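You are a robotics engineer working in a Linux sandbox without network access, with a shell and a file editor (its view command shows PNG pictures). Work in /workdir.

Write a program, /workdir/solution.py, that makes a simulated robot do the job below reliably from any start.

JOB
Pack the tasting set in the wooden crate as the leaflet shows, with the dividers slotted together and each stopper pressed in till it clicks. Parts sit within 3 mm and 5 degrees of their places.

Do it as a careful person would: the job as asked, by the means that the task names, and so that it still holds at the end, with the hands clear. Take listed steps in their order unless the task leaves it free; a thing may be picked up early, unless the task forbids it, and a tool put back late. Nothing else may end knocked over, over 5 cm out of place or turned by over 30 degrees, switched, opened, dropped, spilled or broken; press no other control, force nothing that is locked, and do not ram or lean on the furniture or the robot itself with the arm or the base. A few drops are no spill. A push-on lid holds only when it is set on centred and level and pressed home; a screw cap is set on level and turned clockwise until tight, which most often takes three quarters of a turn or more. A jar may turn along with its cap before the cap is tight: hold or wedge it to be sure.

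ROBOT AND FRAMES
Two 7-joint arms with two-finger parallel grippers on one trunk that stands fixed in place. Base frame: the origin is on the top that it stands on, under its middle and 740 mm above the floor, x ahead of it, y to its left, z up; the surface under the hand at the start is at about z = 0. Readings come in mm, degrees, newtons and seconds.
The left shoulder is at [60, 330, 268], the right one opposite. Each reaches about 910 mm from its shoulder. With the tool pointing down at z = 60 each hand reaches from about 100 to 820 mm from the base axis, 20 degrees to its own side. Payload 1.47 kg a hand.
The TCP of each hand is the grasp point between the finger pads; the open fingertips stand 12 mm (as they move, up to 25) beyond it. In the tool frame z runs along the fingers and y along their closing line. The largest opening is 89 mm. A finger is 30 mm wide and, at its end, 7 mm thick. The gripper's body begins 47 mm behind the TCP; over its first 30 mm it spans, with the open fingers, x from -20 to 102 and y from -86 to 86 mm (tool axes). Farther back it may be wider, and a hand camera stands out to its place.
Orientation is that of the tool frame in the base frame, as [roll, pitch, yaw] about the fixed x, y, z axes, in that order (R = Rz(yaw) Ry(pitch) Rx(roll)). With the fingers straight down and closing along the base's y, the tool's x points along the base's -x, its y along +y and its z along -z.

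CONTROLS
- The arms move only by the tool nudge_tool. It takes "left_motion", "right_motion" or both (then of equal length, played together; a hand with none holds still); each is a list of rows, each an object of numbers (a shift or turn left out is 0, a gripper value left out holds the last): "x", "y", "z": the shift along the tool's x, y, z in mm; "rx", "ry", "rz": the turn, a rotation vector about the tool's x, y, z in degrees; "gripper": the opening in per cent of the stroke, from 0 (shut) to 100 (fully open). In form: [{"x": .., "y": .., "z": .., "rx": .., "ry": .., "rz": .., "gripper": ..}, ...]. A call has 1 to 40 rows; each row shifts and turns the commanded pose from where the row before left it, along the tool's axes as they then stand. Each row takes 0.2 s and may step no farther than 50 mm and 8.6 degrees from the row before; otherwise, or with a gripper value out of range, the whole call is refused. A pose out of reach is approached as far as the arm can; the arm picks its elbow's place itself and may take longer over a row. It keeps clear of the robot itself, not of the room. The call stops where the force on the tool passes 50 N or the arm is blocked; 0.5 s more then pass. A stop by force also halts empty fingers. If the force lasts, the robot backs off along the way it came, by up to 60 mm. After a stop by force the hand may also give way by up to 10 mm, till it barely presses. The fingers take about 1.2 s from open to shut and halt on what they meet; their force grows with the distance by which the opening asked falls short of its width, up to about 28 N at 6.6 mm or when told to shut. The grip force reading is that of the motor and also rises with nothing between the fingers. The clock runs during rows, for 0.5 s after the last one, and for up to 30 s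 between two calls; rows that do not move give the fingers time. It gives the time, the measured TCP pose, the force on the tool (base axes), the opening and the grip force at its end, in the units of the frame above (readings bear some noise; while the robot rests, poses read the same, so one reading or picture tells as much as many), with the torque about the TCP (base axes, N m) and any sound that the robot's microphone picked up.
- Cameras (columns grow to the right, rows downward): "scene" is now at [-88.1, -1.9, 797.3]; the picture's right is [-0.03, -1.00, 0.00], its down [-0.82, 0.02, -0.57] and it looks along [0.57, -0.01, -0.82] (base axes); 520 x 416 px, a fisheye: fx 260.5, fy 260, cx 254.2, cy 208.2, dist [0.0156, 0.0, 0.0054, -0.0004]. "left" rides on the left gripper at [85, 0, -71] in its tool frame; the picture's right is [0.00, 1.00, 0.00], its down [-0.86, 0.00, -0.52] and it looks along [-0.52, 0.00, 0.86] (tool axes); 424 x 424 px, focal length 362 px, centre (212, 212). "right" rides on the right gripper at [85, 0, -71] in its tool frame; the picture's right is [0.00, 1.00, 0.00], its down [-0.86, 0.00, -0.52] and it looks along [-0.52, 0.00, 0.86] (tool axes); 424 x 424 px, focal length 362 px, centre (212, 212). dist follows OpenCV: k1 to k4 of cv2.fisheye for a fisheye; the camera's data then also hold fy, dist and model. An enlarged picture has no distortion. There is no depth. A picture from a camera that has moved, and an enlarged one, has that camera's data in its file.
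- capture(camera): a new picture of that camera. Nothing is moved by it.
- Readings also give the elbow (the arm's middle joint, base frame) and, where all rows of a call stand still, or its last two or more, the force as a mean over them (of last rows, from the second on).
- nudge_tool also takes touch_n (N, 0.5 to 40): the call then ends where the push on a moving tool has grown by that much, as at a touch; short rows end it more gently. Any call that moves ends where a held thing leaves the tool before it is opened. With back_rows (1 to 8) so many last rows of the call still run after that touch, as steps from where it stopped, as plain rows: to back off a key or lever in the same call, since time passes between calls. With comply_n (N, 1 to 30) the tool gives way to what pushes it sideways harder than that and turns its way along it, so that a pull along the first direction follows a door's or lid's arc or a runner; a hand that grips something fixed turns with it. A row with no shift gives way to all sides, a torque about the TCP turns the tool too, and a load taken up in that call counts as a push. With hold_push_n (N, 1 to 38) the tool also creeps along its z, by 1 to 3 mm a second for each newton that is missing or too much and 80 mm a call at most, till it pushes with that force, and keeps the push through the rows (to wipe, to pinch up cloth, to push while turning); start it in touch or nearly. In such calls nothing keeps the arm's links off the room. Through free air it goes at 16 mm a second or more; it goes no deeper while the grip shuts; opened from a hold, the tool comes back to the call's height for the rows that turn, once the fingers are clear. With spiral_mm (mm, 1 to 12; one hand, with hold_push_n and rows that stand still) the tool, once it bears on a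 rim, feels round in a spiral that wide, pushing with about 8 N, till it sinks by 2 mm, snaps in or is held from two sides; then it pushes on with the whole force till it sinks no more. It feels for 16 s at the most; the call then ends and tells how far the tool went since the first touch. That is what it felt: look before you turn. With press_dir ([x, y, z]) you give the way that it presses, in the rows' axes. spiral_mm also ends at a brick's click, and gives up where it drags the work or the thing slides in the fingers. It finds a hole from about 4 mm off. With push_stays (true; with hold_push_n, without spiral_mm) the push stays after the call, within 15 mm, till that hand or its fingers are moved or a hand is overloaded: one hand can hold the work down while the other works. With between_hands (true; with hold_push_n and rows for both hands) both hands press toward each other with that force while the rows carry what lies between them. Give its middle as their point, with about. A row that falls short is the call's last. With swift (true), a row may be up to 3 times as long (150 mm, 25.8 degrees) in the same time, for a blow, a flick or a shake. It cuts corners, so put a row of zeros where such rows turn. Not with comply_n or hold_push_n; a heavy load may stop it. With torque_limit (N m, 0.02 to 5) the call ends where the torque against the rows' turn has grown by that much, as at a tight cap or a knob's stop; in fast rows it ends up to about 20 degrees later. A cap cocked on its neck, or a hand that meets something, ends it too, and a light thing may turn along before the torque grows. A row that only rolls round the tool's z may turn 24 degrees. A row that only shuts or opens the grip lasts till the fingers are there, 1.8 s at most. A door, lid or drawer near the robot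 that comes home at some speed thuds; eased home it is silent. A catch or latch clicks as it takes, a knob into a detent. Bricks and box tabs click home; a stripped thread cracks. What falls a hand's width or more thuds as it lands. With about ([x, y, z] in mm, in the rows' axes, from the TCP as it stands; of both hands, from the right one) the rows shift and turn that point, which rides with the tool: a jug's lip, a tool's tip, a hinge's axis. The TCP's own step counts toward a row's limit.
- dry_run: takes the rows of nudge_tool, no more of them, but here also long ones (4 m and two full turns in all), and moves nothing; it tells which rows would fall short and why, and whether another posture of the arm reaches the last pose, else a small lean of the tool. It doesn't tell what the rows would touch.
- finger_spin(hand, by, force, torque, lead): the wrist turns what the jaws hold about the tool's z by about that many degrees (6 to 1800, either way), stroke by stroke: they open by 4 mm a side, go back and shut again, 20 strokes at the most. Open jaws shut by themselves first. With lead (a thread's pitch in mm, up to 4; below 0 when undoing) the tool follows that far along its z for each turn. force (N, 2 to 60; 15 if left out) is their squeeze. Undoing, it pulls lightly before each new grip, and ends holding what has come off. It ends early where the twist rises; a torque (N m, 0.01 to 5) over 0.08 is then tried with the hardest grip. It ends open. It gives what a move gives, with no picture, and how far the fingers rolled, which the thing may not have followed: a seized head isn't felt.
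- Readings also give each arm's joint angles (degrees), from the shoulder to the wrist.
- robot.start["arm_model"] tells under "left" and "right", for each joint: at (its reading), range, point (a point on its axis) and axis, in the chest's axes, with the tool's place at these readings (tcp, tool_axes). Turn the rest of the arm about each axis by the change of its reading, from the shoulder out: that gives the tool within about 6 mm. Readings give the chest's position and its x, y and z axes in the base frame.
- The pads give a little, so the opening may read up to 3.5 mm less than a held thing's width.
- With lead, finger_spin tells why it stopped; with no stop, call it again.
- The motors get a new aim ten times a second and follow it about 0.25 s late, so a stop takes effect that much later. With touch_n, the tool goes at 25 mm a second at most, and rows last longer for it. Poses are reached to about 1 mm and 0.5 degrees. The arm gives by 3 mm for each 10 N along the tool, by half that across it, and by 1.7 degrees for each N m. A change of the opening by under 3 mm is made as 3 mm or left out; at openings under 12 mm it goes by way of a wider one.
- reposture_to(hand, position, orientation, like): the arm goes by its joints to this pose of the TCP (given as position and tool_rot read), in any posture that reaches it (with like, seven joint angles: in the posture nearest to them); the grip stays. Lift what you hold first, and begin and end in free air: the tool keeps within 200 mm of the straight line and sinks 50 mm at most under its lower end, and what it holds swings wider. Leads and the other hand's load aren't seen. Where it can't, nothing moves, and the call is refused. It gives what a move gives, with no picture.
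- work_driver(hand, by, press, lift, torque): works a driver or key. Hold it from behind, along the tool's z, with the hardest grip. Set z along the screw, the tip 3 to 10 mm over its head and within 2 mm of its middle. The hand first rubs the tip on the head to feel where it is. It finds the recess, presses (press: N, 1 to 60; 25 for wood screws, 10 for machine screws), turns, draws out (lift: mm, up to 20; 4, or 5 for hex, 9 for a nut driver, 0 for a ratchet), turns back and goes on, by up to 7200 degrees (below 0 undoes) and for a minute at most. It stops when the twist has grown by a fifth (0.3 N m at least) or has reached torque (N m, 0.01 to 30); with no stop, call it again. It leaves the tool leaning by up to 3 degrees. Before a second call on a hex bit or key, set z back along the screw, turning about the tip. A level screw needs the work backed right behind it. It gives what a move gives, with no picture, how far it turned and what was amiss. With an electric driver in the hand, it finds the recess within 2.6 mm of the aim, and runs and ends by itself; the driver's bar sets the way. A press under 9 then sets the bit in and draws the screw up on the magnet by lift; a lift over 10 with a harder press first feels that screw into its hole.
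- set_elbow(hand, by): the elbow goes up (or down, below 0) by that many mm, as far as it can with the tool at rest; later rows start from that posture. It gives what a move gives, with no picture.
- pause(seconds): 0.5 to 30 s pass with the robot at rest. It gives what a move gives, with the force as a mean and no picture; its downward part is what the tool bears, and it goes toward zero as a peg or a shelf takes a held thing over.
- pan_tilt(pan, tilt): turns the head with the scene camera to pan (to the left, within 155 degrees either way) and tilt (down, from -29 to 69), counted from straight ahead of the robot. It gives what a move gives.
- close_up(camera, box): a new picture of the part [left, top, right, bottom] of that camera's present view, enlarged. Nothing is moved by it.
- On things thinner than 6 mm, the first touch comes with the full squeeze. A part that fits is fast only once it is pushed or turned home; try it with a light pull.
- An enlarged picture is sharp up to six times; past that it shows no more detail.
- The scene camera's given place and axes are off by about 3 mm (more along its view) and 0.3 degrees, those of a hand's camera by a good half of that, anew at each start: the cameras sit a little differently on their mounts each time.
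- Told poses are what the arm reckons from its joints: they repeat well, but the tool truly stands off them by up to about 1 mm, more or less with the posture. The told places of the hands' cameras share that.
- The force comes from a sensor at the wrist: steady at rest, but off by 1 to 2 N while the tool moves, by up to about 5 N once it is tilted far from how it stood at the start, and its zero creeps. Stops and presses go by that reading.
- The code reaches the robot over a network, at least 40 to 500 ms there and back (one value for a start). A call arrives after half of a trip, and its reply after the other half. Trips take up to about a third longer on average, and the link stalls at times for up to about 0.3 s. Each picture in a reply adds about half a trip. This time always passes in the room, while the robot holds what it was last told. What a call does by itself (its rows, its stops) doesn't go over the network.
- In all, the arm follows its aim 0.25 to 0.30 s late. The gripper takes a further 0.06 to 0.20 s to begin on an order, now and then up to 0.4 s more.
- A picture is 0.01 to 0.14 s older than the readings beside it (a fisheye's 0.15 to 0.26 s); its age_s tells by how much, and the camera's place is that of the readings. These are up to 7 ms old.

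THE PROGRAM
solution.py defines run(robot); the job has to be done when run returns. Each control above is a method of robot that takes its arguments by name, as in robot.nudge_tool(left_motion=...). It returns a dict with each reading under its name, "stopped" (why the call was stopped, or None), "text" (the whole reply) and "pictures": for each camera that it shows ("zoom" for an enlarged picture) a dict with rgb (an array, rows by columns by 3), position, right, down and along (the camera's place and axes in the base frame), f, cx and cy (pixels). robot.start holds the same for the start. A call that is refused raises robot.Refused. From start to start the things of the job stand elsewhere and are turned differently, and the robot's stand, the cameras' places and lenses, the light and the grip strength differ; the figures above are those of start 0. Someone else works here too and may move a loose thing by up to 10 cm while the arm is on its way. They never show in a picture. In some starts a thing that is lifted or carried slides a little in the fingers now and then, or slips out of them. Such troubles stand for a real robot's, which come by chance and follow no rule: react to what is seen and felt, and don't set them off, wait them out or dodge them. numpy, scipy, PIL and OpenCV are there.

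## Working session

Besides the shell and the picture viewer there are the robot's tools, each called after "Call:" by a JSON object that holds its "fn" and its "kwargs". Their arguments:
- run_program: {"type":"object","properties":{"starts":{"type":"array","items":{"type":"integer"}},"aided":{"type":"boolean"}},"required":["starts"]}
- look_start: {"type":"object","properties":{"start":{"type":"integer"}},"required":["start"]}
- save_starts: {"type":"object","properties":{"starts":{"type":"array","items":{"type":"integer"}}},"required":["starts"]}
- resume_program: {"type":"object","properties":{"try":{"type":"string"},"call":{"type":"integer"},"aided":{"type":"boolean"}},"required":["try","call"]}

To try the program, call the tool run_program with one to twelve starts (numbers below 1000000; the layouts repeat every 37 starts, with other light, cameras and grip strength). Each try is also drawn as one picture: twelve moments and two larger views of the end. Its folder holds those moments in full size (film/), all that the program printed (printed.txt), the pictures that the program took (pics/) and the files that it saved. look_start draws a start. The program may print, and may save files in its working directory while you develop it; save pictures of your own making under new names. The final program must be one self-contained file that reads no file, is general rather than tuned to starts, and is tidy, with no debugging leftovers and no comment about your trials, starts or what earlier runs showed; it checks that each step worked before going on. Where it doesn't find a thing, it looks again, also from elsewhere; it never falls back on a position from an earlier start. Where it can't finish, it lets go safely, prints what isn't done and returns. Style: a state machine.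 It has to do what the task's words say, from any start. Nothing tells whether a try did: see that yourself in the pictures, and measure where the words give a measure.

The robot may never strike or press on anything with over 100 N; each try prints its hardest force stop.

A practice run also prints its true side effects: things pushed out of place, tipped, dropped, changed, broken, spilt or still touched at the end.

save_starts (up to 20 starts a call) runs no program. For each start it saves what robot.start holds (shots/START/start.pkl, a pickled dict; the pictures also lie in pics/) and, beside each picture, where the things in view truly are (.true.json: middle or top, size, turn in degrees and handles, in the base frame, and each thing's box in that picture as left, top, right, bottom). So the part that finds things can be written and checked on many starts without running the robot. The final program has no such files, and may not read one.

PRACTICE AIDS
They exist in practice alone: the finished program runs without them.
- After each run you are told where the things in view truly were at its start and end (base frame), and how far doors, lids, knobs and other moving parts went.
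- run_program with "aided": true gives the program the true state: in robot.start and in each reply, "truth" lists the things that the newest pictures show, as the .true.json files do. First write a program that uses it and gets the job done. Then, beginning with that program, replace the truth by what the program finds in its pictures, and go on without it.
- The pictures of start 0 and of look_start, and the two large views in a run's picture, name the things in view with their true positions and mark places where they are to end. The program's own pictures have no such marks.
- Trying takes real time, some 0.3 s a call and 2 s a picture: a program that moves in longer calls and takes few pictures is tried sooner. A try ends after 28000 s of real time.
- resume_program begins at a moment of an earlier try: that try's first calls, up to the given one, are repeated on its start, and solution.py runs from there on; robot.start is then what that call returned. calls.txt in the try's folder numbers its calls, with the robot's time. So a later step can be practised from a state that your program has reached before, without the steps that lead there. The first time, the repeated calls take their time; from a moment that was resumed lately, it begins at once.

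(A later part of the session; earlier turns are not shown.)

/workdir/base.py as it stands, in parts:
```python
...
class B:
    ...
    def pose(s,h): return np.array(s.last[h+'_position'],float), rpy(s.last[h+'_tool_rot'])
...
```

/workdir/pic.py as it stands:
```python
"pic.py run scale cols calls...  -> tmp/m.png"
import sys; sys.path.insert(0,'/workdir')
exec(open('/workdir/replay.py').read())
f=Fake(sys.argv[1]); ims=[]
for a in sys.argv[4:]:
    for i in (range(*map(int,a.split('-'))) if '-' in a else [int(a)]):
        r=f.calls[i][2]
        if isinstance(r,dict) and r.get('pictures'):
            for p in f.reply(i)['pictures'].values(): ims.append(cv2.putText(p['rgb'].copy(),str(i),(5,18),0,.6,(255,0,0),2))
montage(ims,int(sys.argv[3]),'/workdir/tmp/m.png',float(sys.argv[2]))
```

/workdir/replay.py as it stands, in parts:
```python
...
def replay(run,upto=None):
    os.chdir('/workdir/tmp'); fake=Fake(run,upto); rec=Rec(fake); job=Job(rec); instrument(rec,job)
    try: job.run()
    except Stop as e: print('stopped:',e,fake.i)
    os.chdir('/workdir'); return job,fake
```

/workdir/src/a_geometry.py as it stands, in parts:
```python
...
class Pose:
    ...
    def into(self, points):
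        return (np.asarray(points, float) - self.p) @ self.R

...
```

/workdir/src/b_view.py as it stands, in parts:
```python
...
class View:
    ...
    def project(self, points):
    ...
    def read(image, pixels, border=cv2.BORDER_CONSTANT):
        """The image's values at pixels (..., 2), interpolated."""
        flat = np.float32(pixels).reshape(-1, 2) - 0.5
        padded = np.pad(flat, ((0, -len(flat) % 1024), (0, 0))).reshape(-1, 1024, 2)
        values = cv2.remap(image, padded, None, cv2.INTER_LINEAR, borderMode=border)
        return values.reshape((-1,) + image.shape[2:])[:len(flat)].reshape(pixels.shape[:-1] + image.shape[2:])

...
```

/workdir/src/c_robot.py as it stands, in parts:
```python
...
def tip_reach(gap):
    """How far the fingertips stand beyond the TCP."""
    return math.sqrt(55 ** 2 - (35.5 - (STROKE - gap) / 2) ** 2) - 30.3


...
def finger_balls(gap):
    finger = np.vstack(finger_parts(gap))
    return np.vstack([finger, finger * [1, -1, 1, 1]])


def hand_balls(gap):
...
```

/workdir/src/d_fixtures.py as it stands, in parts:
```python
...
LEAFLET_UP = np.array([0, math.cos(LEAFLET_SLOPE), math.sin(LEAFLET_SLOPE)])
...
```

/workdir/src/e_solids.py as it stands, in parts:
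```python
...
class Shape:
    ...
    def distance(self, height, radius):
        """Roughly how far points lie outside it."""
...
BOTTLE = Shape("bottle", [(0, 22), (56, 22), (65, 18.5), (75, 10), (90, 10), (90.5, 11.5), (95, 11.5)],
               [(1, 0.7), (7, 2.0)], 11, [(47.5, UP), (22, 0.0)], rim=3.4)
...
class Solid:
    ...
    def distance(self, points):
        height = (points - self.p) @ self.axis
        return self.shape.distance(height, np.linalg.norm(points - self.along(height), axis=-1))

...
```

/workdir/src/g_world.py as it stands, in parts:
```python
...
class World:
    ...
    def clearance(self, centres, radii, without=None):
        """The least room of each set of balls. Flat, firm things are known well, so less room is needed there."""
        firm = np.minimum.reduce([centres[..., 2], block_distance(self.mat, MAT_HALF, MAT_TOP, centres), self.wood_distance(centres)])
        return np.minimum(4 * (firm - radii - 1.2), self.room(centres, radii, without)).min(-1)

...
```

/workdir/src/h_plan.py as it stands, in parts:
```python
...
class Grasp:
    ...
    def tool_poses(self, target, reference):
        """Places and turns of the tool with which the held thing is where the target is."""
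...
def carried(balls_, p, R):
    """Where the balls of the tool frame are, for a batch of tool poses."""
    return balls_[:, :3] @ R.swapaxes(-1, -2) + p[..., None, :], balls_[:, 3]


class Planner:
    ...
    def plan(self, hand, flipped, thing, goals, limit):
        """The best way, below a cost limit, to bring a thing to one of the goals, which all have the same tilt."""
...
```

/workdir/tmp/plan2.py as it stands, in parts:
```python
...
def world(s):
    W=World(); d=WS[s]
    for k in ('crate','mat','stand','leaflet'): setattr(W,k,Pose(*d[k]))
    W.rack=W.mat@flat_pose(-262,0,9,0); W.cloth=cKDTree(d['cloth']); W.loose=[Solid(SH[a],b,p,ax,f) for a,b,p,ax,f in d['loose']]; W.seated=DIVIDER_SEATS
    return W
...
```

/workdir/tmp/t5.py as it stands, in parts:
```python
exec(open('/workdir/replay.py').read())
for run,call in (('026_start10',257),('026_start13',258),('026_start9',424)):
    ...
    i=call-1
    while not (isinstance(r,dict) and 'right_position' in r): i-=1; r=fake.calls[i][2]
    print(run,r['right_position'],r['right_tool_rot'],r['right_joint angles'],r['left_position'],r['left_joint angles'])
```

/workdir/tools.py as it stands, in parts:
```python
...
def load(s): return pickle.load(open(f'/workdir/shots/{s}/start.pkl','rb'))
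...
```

View /workdir/tmp/m.png

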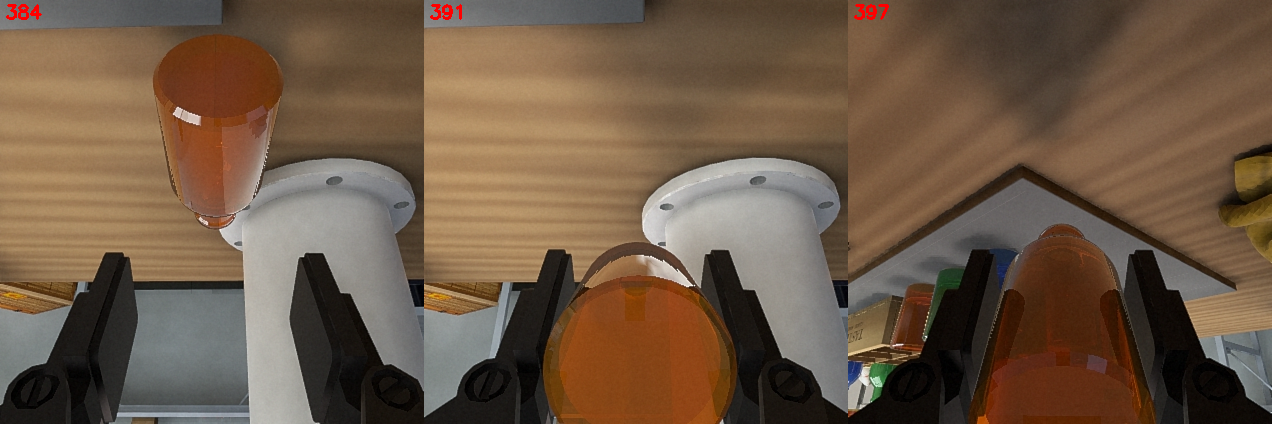

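```bash
cd /workdir && grep -h "plan .*orange bottle" runs/027_start12/log.txt | sed 's/  */ /g' | cut -c1-200; cat > tmp/t6.py <<'EOF'
exec(open('/workdir/replay.py').read())
job,fake=replay('027_start12',393)
g=job.plan.grasp; print(g.thing.p,g.thing.axis,g.lever,g.cost,g.width, tip_reach(44))
for i in range(383,399):
    r=fake.calls[i][2]
    if 'right_wrist_torque' in r: print(i,fake.calls[i][0],r['right_position'],r['right_wrist_force'],r['right_wrist_torque'],r['right_finger_gap'],r['right_finger_force'])
EOF
python3 tmp/t6.py
```

```text
379/725 plan orange bottle [ 148.8 -265.4 22.3] ax [-1.0, 0.03, 0.0] right b-120 w44 c3/15/7 lean 30/30 way [0. 0. 1.] to orange bottle [ 515. -310. 23.] ax [-0.71, 0.71, 0.0]
472/903 plan orange bottle [ 511.6 -358.6 21.6] ax [0.12, 0.99, 0.04] right b45 w44 c2/13/11 lean 43/45 way [0. 0. 1.] to orange bottle [ 560. -205. 48.5] ax [0.0, 0.0, 1.0]
501/958 plan orange bottle [ 560. -205. 47.5] ax [0.0, 0.0, 1.0] right b0 w23 c0/4/4 lean 0/0 way [0. 0. 1.] to orange bottle [307.5 216.1 63.5] ax [0.0, 0.0, 1.0]
531/1006 plan orange bottle [308.3 216.6 62.5] ax [0.0, 0.0, 1.0] right b0 w23 c0/1/2 lean 0/0 way [0. 0. 1.] to orange bottle [308.9 214.3 62.5] ax [0.0, 0.0, 1.0]
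stopped: end 393
[-15.2   0.   20.9] [-0.9  0.   0.5] 17.5 3.318653347947321 44.0 23.117132083255836
385 nudge_tool [170.8, -267.2, 102.7] [0.8, -0.5, 0.5] [0.07, 0.05, -0.04] 53.2 0.0
386 nudge_tool [170.4, -267.3, 32.5] [0.6, -0.5, 0.7] [0.07, 0.01, -0.03] 53.2 0.1
387 nudge_tool [171.4, -267.3, 32.5] [0.7, -0.6, 0.7] [0.08, 0.02, -0.04] 53.2 0.0
388 nudge_tool [171.4, -267.3, 32.6] [0.7, -0.7, 1.0] [0.09, 0.02, -0.04] 44.0 27.8
389 nudge_tool [171.6, -267.2, 102.7] [2.3, 0.9, -0.5] [0.06, -0.07, -0.07] 43.2 26.5
390 pause [171.3, -267.2, 102.6] [2.7, 1.0, -0.4] [0.09, -0.08, -0.1] 43.2 26.2
393 nudge_tool [531.4, -325.3, 101.5] [0.8, -0.5, -0.8] [0.05, 0.07, 0.01] 43.2 25.5
394 nudge_tool [531.5, -326.4, 103.6] [0.8, -0.3, -0.9] [0.03, 0.07, 0.02] 43.2 25.7
395 pause [531.3, -326.4, 104.3] [0.7, -0.3, -1.0] [0.04, 0.06, 0.02] 43.2 25.3
398 nudge_tool [531.3, -326.3, 102.6] [0.6, -0.3, -0.8] [0.03, 0.05, 0.01] 43.2 26.0
```

```bash
cd /workdir && cat > tmp/t7.py <<'EOF'
exec(open('/workdir/replay.py').read())
job,fake=replay('027_start21',523)
w=job.world; print('leaflet',w.leaflet.p,np.degrees(w.leaflet.yaw),'mat',w.mat.p)
b=[s for s in w.loose if s.shape is BOTTLE][0]; print(b.p,b.axis,w.leaflet.into(b.p))
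for s in w.loose: print(s,s.p)
pickle.dump((w,job.arms.readings),open('/workdir/tmp/w21.pkl','wb'))
print([ (i,os.path.basename(f)) for (i,c),f in fake.pic.items() if 522<i<560][:14])
EOF
python3 tmp/t7.py; cat shots/21/pics/*scene*.true.json | python3 -c "
import json,sys
for t in json.load(sys.stdin): print(t) if 'leaf' in str(t) else None" 
```

```text
Trouble in state choose: nothing of this step can be reached
stopped: end 523
leaflet [476.4 -40.5   0. ] -90.55769565520275 mat [306.6 -20.4   0. ]
[ 517.9 -289.6   21.9] [1.  0.1 0.1] [248.7  44.   21.9]
blue glass [ 308. -255.   39.]
blue bottle [ 517.9 -289.6   21.9]
blue glass [  92.9 -210.7   30. ]
green glass [ 262.1 -187.7   39. ]
green glass [ 214.1 -339.9   39. ]
orange glass [ 297.2 -319.8   39. ]
orange glass [ 221.7 -254.8   39. ]
stopper [  85.5 -109.2   12. ]
stopper [176.6  36.3  24. ]
stopper [ 187.2 -115.7   19.2]
green glass [ 590. -475.   30.]
orange glass [ 470. -505.   30.]
blue glass [ 395. -460.   30.]
[(529, '578_zoom.png'), (530, '579_zoom.png'), (537, '587_right.png'), (542, '592_right.png'), (547, '597_right.png'), (553, '603_right.png'), (558, '608_right.png')]
```

```bash
cd /workdir && python3 pic.py 027_start21 1 3 530 537 542
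```

```text
(no output)
```

View /workdir/tmp/m.png

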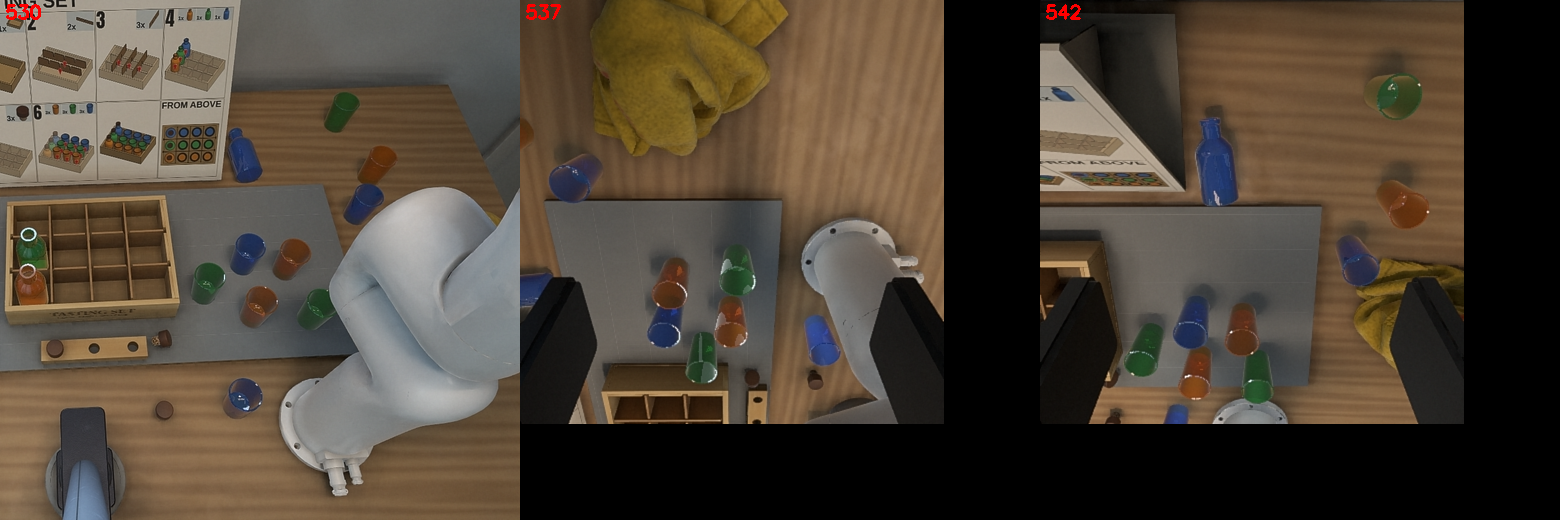

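```bash
cd /workdir && cat > tmp/t8.py <<'EOF'
exec(open('/workdir/replay.py').read())
job,fake=replay('027_start21',566)
w=job.world
out=[]
cand=[]
for v in job.views:
    q=w.leaflet.out([210,80,60]); px=v.project(q); 
    if v.pose.into(q)[2]>50 and (px>40).all() and (px<np.array(v.rgb.shape[1::-1])-40).all(): cand.append((w.leaflet.into(v.pose.p),v,px))
print([c[0].round() for c in cand])
for e,v,px in cand[:3]:
    s=3; im=cv2.resize(np.uint8((v.rgb/255.)**0.55*255),None,fx=s,fy=s,interpolation=cv2.INTER_CUBIC)
    pts=np.vstack([[210*X+t*LEAFLET_UP for t in range(0,298,20)],[(210,y,0) for y in range(0,200,20)]])
    for p in v.project(w.leaflet.out(pts))*s: cv2.circle(im,tuple(map(int,p)),2,(255,0,0),-1)
    c=np.clip((px*s).astype(int),330,np.array(im.shape[1::-1])-330)
    out.append(im[c[1]-330:c[1]+330,c[0]-330:c[0]+330])
Image.fromarray(np.hstack(out)).save('/workdir/tmp/m.png')
EOF
python3 tmp/t8.py
```

```text
Trouble in state choose: nothing of this step can be reached
Trouble in state choose: nothing of this step can be reached
stopped: end 566
[array([288., 146., 428.]), array([ -35., -574.,  785.])]
```

View /workdir/tmp/m.png

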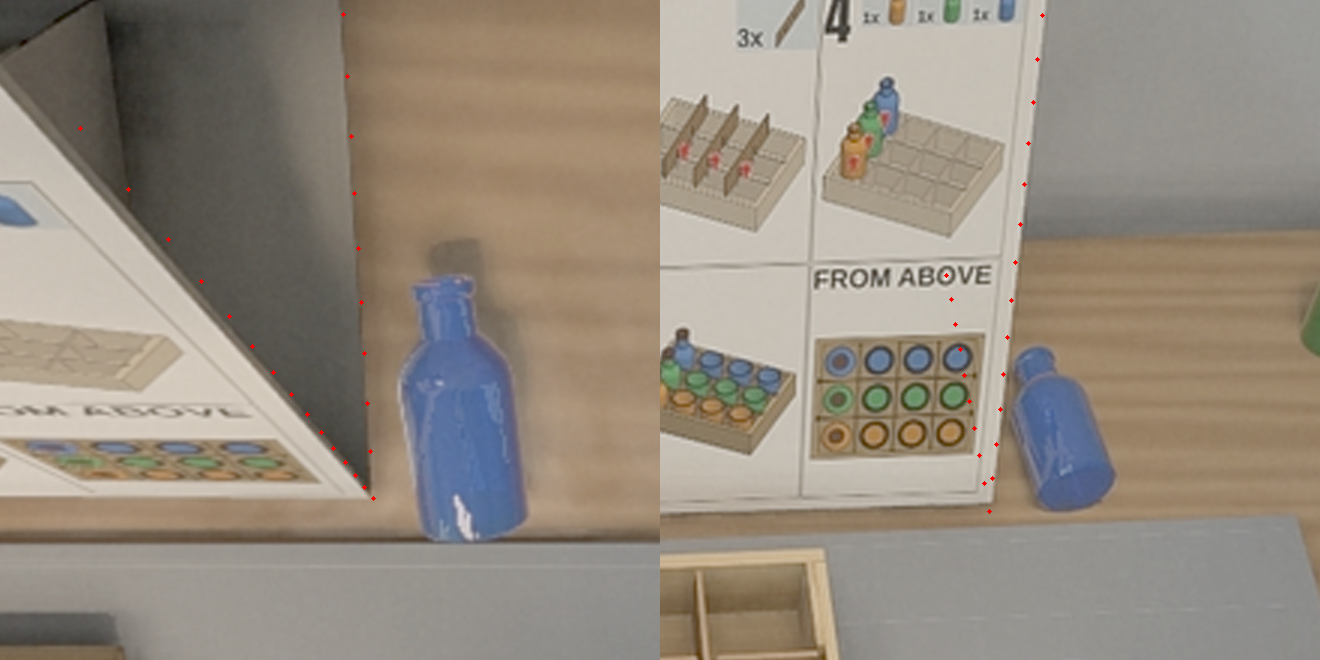

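```bash
cd /workdir && g(){ awk -F/ -v a=$2 -v b=$3 '($1+0>=a && $1+0<=b)' runs/$1/log.txt | grep -v "STATE" | sed 's/  */ /g' | cut -c1-${4:-210}; echo; }; grep -n "blue glass \[ *1[78]" runs/027_start26/log.txt | sed 's/  */ /g' | cut -c1-200; g 027_start26 795 868 | grep -v "blue glass \[ *1[78]"; g 027_start26 933 1000 | head -12; g 027_start3 950 1000 | head -12
```

```text
12: blue glass [ 179. -193.6 30. ] ax [0.0, 0.0, 1.0] q0.54 err [-3. 0.4 -4. ] tilt 16 
308:848/1273 plan blue glass [ 179.1 -194. 30. ] ax [0.0, 0.0, 1.0] left b0 w44 c0/6/10 lean 0/0 way [0. 0. 1.] to blue glass [423.9 58.7 46. ] ax [0.0, 0.0, 1.0]
311:861/1306 fit track blue glass [ 176.8 -194.6 30. ] ax [0.0, 0.0, 1.0] moved [-2.3 -0.6 0. ] 0deg q0.45 err [-5.2 -0.6 -4. ] tilt 16
313:867/1316 HELD blue glass [ 177.5 -194.1 100.1] ax [-0.0, -0.0, 1.0] changed 0.3 err [-5.5 -0.1 -3.9] tilt 15 gap 43.9
795/1209 gap 42.8
804/1217 HELD blue glass [424.8 59.3 124.8] ax [0.0, -0.0, 1.0] changed 9.1 err [-1.2 1.3 1.8] tilt 1 gap 41.2
805/1217 crate sight_crate [368.7 30.5] -90.2 q0.66 [array([367., 31.])]
805/1217 TROUBLE carry the blue glass can't be put there as it is held
814/1233 lower 1.6 xy [0.2 0.4] F [0.1, 0.3, 0.5]
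818/1238 plan green glass [ 445.4 -204.5 39. ] ax [0.0, 0.0, 1.0] right b0 w44 c0/0/4 lean 0/0 way [0. 0. 1.] to green glass [366.8 1.6 46. ] ax [0.0, 0.0, 1.0]
825/1244 fit track green glass [ 443.8 -205.7 39. ] ax [0.0, 0.0, 1.0] moved [-1.6 -1.1 0. ] 0deg q0.62 err [-0.2 0.3 0. ] tilt 0
829/1252 gap 43.2
838/1259 crate sight_crate [368.7 30.5] -90.2 q0.67 [array([367., 31.])]
842/1268 lower -0.1 xy [ 0.6 -0. ] F [0.3, 0.0, 0.7]
848/1273 crate sight_crate [368.7 30.5] -90.2 q0.67 [array([367., 31.])]
848/1273 offset green glass [-0.3 0.4] q0.54 err [-0. 0.3 0. ] tilt 0
853/1286 REPOSTURE right
864/1313 gap 43.9

933/1394 TROUBLE seat_solid the blue glass doesn't go in
942/1410 lower 0.9 xy [-0. -0.5] F [0.3, -0.9, 1.4]
945/1414 plan blue glass [ 365. -190. 39.] ax [0.0, 0.0, 1.0] right b0 w44 c0/1/10 lean 0/0 way [0. 0. 1.] to blue glass [424.5 58.8 46. ] ax [0.0, 0.0, 1.0]
952/1430 drift left [-61. 77. 124. -7. -66. 40. 48.] [-114. -4. 0. 104. -0. 79. 96.]
953/1433 REPOSTURE left
960/1443 fit track blue glass [ 377.1 -188.1 39. ] ax [0.0, 0.0, 1.0] moved [12.1 1.9 0. ] 0deg q0.61 err [ 1.1 -0.1 0. ] tilt 0
964/1451 gap 43.2
977/1466 crate sight_crate [368.6 30.2] -90.2 q0.66 [array([367., 31.])]
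981/1474 lower 0.4 xy [-0.1 0.2] F [-0.2, 0.5, 0.7]
986/1478 crate sight_crate [368.8 30.4] -90.2 q0.65 [array([367., 31.])]
986/1478 offset blue glass [0.4 0.5] q0.60 err [1.1 0.2 0. ] tilt 0
986/1478 plan blue glass [ 445.7 -269.3 39. ] ax [0.0, 0.0, 1.0] right b0 w44 c0/1/6 lean 0/0 way [0. 0. 1.] to blue glass [424.4 1.6 46. ] ax [0.0, 0.0, 1.0]
956/1376 fit track green glass [ 166.3 -211.7 18.8] ax [-0.96, 0.23, 0.13] moved [1.7 0.2 0. ] 0deg q0.60 err [ 2.3 -0.7 -1.2] tilt 86
960/1383 gap 43.2
963/1386 HELD green glass [ 157.8 -209.6 86.3] ax [-0.97, 0.24, 0.03] changed 9.6 err [-7.2 1.4 -3.7] tilt 86 gap 43.2
963/1386 TROUBLE carry the green glass can't be put there as it is held
971/1399 lower -4.5 xy [ 0.1 -0.8] F [0.4, -0.7, -1.1]
988/1422 identify 3 views; unseen [] 
988/1422 plan green glass [ 250.1 -256. 27.8] ax [-0.74, 0.67, 0.01] right b90 w42 c1/13/2 lean 15/4 way [0. 0. 1.] to green glass [ 335. -205. 30.] ax [-1.0, 0.0, 0.07]
994/1434 fit track green glass [ 250.7 -256.1 27.8] ax [-0.72, 0.69, 0.01] moved [ 0.6 -0.1 0. ] 1deg q0.53 err [ 0.7 -0.1 -1.2] tilt 86
998/1442 gap 40.8
```

```bash
cd /workdir && cat > tmp/t9.py <<'EOF'
exec(open('/workdir/replay.py').read())
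for run,call in (('027_start26',805),('027_start3',963)):
    job,fake=replay(run,call)
    g=job.grasp; print('grasp',g.thing.p,g.thing.axis,g.width,'planned',job.plan.grasp.thing.p,job.plan.grasp.thing.axis, job.place)
    goal=job.plan.put.target
    p,R=g.tool_poses(goal,job.world.crate.R[:,1]); k=R[:,2,2]<0.04
    print(job.world.clearance(*carried(np.vstack([hand_balls(g.opening),finger_balls(g.width)]),p[k],R[k]),None).round(1))
    o=hand_balls(g.opening); print('own',(g.thing.distance(o[:,:3])-o[:,3]).min())
EOF
python3 tmp/t9.py 2>&1 | grep -v Trouble
```

```text
stopped: end 805
grasp [ 0.6 -0.  32.2] [-0.  0. -1.] 42.8 planned [ 0.   0.  41.2] [ 0.  0. -1.] blue glass
[-29.2 -29.2 -29.2 -29.2 -29.2 -29.2 -29.2 -29.2 -29.2 -29.2 -29.2 -29.2 -29.2 -29.2 -29.2 -29.2 -29.2 -29.2 -29.2 -29.2 -29.2 -29.2 -29.2 -29.2]
own 4.343679159066214
stopped: end 963
grasp [ 6.1  0.  13.9] [-0.8 -0.   0.6] 43.2 planned [12.1  0.   6.4] [-0.9  0.   0.5] None
[ -12.1  -31.1  -48.4  -62.9 -118.7 -216.2 -283.3 -191.4 -122.7  -70.7  -39.1  -29.2   -2.3]
own 4.98499427653357
```

```bash
cd /workdir && ls tmp/*.py | tr '\n' ' '; grep -l "best_plan" tmp/*.py *.py; cat dev.py | head -40
```

```text
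tmp/col.py tmp/collect.py tmp/e1.py tmp/e10.py tmp/e2.py tmp/e3.py tmp/e4.py tmp/e5.py tmp/e6.py tmp/e7.py tmp/e8.py tmp/e9.py tmp/e_dbg.py tmp/fing.py tmp/fix.py tmp/hue.py tmp/masks.py tmp/o1.py tmp/o2.py tmp/p1.py tmp/plan.py tmp/plan2.py tmp/probe.py tmp/probe2.py tmp/q.py tmp/q2.py tmp/r1.py tmp/r2.py tmp/r3.py tmp/r4.py tmp/rp.py tmp/size.py tmp/slips.py tmp/sol.py tmp/sol2.py tmp/t.py tmp/t1.py tmp/t2.py tmp/t3.py tmp/t4.py tmp/t5.py tmp/t6.py tmp/t7.py tmp/t8.py tmp/t9.py tmp/e1.py
tmp/e10.py
tmp/r1.py
devtail.py
solution.py
import sys,glob,time; sys.path.insert(0,'/workdir')
from tools import *
for _f in sorted(glob.glob('/workdir/src/*.py')): exec(compile(open(_f).read(),_f,'exec'))
np.set_printoptions(precision=1,suppress=True,linewidth=170)
def tool(d,h): return Pose(np.array(d[h+'_position']),Rotation.from_euler('xyz',d[h+'_tool_rot'],degrees=True).as_matrix())
def hide(v,st,own=None): hide_robot(v,{h:np.radians(st[h+'_joint angles']) for h in SIDE},{h:tool(st,h) for h in SIDE},{h:st[h+'_finger_gap'] for h in SIDE},own)
MOUNT=Pose(CAMERA_AT,turn(np.radians([-24.39,-24.39,87.58])))
def dataset(s):
    r='009_start%d'%s; V={}
    for h,names in (('right','ABCD'),('left','RK')):
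        C={n:P(r,n) for n in names}; cast=np.median([colour_cast(c['rgb']) for c in C.values()],0)
        vs=[View(c,cast) for c in C.values()]
        for v in vs: v.pose=MOUNT
        sh,q=calibrate_mount(vs)
        for n,v in zip(names,vs):
            v.pose=tool(C[n]['state'],h)@MOUNT.shifted(sh); hide(v,C[n]['state'],h); V[n]=v
    cast=colour_cast(P(r,'SR')['rgb'])
    for n in ('SL','SR'):
        c=P(r,n); V[n]=View(c,cast); hide(V[n],c['state'])
    return V
def draw(v,pts,col=(255,0,0),im=None,k=2):
    if im is None:
        im=cv2.resize(v.rgb,None,fx=k,fy=k,interpolation=cv2.INTER_CUBIC); fr=cv2.resize(v.free,None,fx=k,fy=k)<.5; im[fr]=im[fr]//2+np.uint8([60,0,60])
    for u in v.project(np.reshape(pts,(-1,3))):
        if abs(u).max()<1e4: cv2.circle(im,tuple((u*k).astype(int)),0 if k<2 else 1,col,-1)
    return im

_DS=None
def cached_dataset(s):
    global _DS
    if _DS is None: _DS=pickle.load(open('/workdir/tmp/ds.pkl','rb'))
    V={}
    for n,d in _DS[s].items():
        v=View(dict(rgb=d['rgb'],position=d['p'],right=d['R'][:,0],down=d['R'][:,1],along=d['R'][:,2],f=d['f'],cx=d['centre'][0],cy=d['centre'][1]),d['cast']); v.free=d['free'].copy(); V[n]=v
    return V
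```

```bash
cd /workdir && cat tmp/plan2.py | head -50; python3 - <<'EOF'
import json,glob
for f in sorted(glob.glob('/workdir/shots/21/pics/*.true.json'))[:1]:
    t=json.load(open(f)); print(f,t[6] if isinstance(t,list) else t)
EOF
```

```text
exec(open('/workdir/dev.py').read())
WS=pickle.load(open('tmp/worlds.pkl','rb'))
SH={x.name:x for x in (GLASS,BOTTLE,STOPPER)}
class FakeArms:
    def __init__(s): s.q={h:READY[h].copy() for h in SIDE}
    def joints(s,h): return s.q[h]
    def tool(s,h): return Pose(*forward(h,s.q[h])[:2])
def world(s):
    W=World(); d=WS[s]
    for k in ('crate','mat','stand','leaflet'): setattr(W,k,Pose(*d[k]))
    W.rack=W.mat@flat_pose(-262,0,9,0); W.cloth=cKDTree(d['cloth']); W.loose=[Solid(SH[a],b,p,ax,f) for a,b,p,ax,f in d['loose']]; W.seated=DIVIDER_SEATS
    return W
def desc(pl): return '%s b%.0f w%.0f c%.0f/%.0f/%.0f lean %.0f/%.0f%s'%(pl.hand[0],np.degrees(math.atan2(pl.grasp.thing.axis[0],-pl.grasp.thing.axis[2])),pl.grasp.width,pl.grasp.cost,pl.pick.cost,pl.put.cost,*[np.degrees(np.arccos(-x.pose.R[2,2].clip(-1,1))) for x in (pl.pick,pl.put)],'' if pl.pick.way[2]>.999 else ' along')
for s in map(int,sys.argv[1:]) if len(sys.argv)>1 else STARTS:
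    W=world(s); A=FakeArms(); PL=Planner(W,A); t00=time.time(); log=[]
    for shape in (BOTTLE,STOPPER,GLASS):
        for it in range(14):
            todo=sorted([x for x in W.loose if x.shape is shape],key=lambda x:(round(x.tilt,1),-x.p[1]))
            if not todo: break
            def goal(x):
                if shape is STOPPER:
                    pl=next(p for p in BOTTLE_PLACES if p not in W.corked); g=stopper_on(pl.moved(W.crate)); return pl,replace(g,p=g.p+5*Z)
                pl=next(p for p in BOTTLE_PLACES+GLASS_PLACES if p not in W.packed and p.shape is shape and p.colour==x.colour); g=pl.moved(W.crate); return pl,replace(g,p=g.p+Z)
            t0=time.time(); plan=None
            for x in todo:
                for h in ('right','left'):
                    pl,g=goal(x); plan=PL.plan(h,x,[g]); kind='direct'
                    if not plan:
                        for k,gs in enumerate(PL.resting_goals(x)):
                            plan=PL.plan(h,x,gs); kind='stage%d'%k
                            if plan: break
                    if plan: break
                if plan: break
            if not plan: log.append('NOPLAN %s'%[(str(x),x.p,x.axis) for x in todo]); W.loose=[x for x in W.loose if x not in todo]; break
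            h=plan.hand; t1=time.time()
            r1=PL.route(h,plan.pick.above,plan.pick.q,hand_balls(plan.grasp.opening),W.skyline()); A.q[h]=plan.pick.q
            W.loose.remove(x)
            r2=PL.route(h,plan.put.above,plan.put.q,np.vstack([hand_balls(plan.grasp.width),balls(plan.grasp.thing.skin()[::3])]),W.skyline()); A.q[h]=plan.put.q
            if kind!='direct': W.loose.append(replace(plan.put.target,p=plan.put.target.p-Z*[1,1,5,10][int(kind[-1])]))
            elif shape is STOPPER: W.corked.add(pl)
            else: W.packed[pl]=pl
            if kind!='direct' or plan.cost>18 or not r1 or not r2 or x.tilt>.3 or len(sys.argv)>1:
                log.append('%s %s t%.0f %s %s r%s/%s t%.1f+%.1f'%(x,x.p.round(),np.degrees(x.tilt),kind,desc(plan),r1 and int(max(p.p[2] for p in r1)),r2 and int(max(p.p[2] for p in r2)),t1-t0,time.time()-t1))
    print(s,'t %.0f'%(time.time()-t00)); print('\n'.join('   '+l for l in log),flush=True)
/workdir/shots/21/pics/000_left.true.json {'time_s': 0.0, 'things': [{'name': 'wooden crate', 'centre': [315.0, -20.0, 35.0], 'size': [245.0, 184.0, 52.0], 'yaw': -90.0, 'tilt': 0, 'foot_top_z': [9.0, 61.0], 'box': [0, 0, 217, 121]}, {'name': 'long divider', 'centre': [355.0, 248.0, 32.0], 'size': [231.0, 3.0, 45.0], 'yaw': -90.0, 'tilt': 0, 'foot_top_z': [9.0, 54.0], 'box': [244, 58, 424, 68]}, {'name': 'long divider', 'centre': [395.0, 248.0, 32.0], 'size': [231.0, 3.0, 45.0], 'yaw': -90.0, 'tilt': 0, 'foot_top_z': [9.0, 54.0], 'box': [242, 96, 424, 109]}, {'name': 'short divider', 'centre': [235.0, 240.0, 32.0], 'size': [166.0, 3.0, 45.0], 'yaw': -90.0, 'tilt': 0, 'foot_top_z': [9.0, 54.0]}, {'name': 'short divider', 'centre': [275.0, 240.0, 32.0], 'size': [166.0, 3.0, 45.0], 'yaw': -90.0, 'tilt': 0, 'foot_top_z': [9.0, 54.0]}, {'name':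 'short divider', 'centre': [315.0, 240.0, 32.0], 'size': [166.0, 3.0, 45.0], 'yaw': -90.0, 'tilt': 0, 'foot_top_z': [9.0, 54.0], 'box': [270, 16, 424, 22]}, {'name': 'blue bottle', 'centre': [516.0, -291.0, 22.0], 'size': [44.0, 44.0, 95.0], 'yaw': 96.0, 'tilt': 90, 'foot_top_z': [-4.0, 47.0]}, {'name': 'blue shot glass', 'centre': [92.0, -212.0, 30.0], 'size': [44.0, 42.0, 60.0], 'yaw': -120.0, 'tilt': 0, 'foot_top_z': [0.0, 60.0]}, {'name': 'blue shot glass', 'centre': [307.0, -256.0, 39.0], 'size': [44.0, 42.0, 60.0], 'yaw': 90.0, 'tilt': 0, 'foot_top_z': [9.0, 69.0]}, {'name': 'blue shot glass', 'centre': [396.0, -402.0, 39.0], 'size': [44.0, 42.0, 60.0], 'yaw': -108.0, 'tilt': 0, 'foot_top_z': [9.0, 69.0]}, {'name': 'green bottle', 'centre': [515.0, -383.0, 22.0], 'size': [44.0, 44.0, 95.0], 'yaw': 87.0, 'tilt': 90, 'foot_top_z': [-4.0, 47.0]}, {'name': 'green shot glass', 'centre': [212.0, -340.0, 39.0], 'size': [44.0, 42.0, 60.0], 'yaw': -19.0, 'tilt': 0, 'foot_top_z': [9.0, 69.0]}, {'name': 'green shot glass', 'centre': [261.0, -189.0, 39.0], 'size': [44.0, 42.0, 60.0], 'yaw': -138.0, 'tilt': 0, 'foot_top_z': [9.0, 69.0]}, {'name': 'green shot glass', 'centre': [394.0, -256.0, 39.0], 'size': [44.0, 42.0, 60.0], 'yaw': 90.0, 'tilt': 0, 'foot_top_z': [9.0, 69.0]}, {'name': 'orange bottle', 'centre': [214.0, -477.0, 22.0], 'size': [44.0, 44.0, 95.0], 'yaw': -2.0, 'tilt': 90, 'foot_top_z': [-8.0, 52.0]}, {'name': 'orange shot glass', 'centre': [394.0, -192.0, 39.0], 'size': [44.0, 42.0, 60.0], 'yaw': 90.0, 'tilt': 0, 'foot_top_z': [9.0, 69.0]}]}
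```

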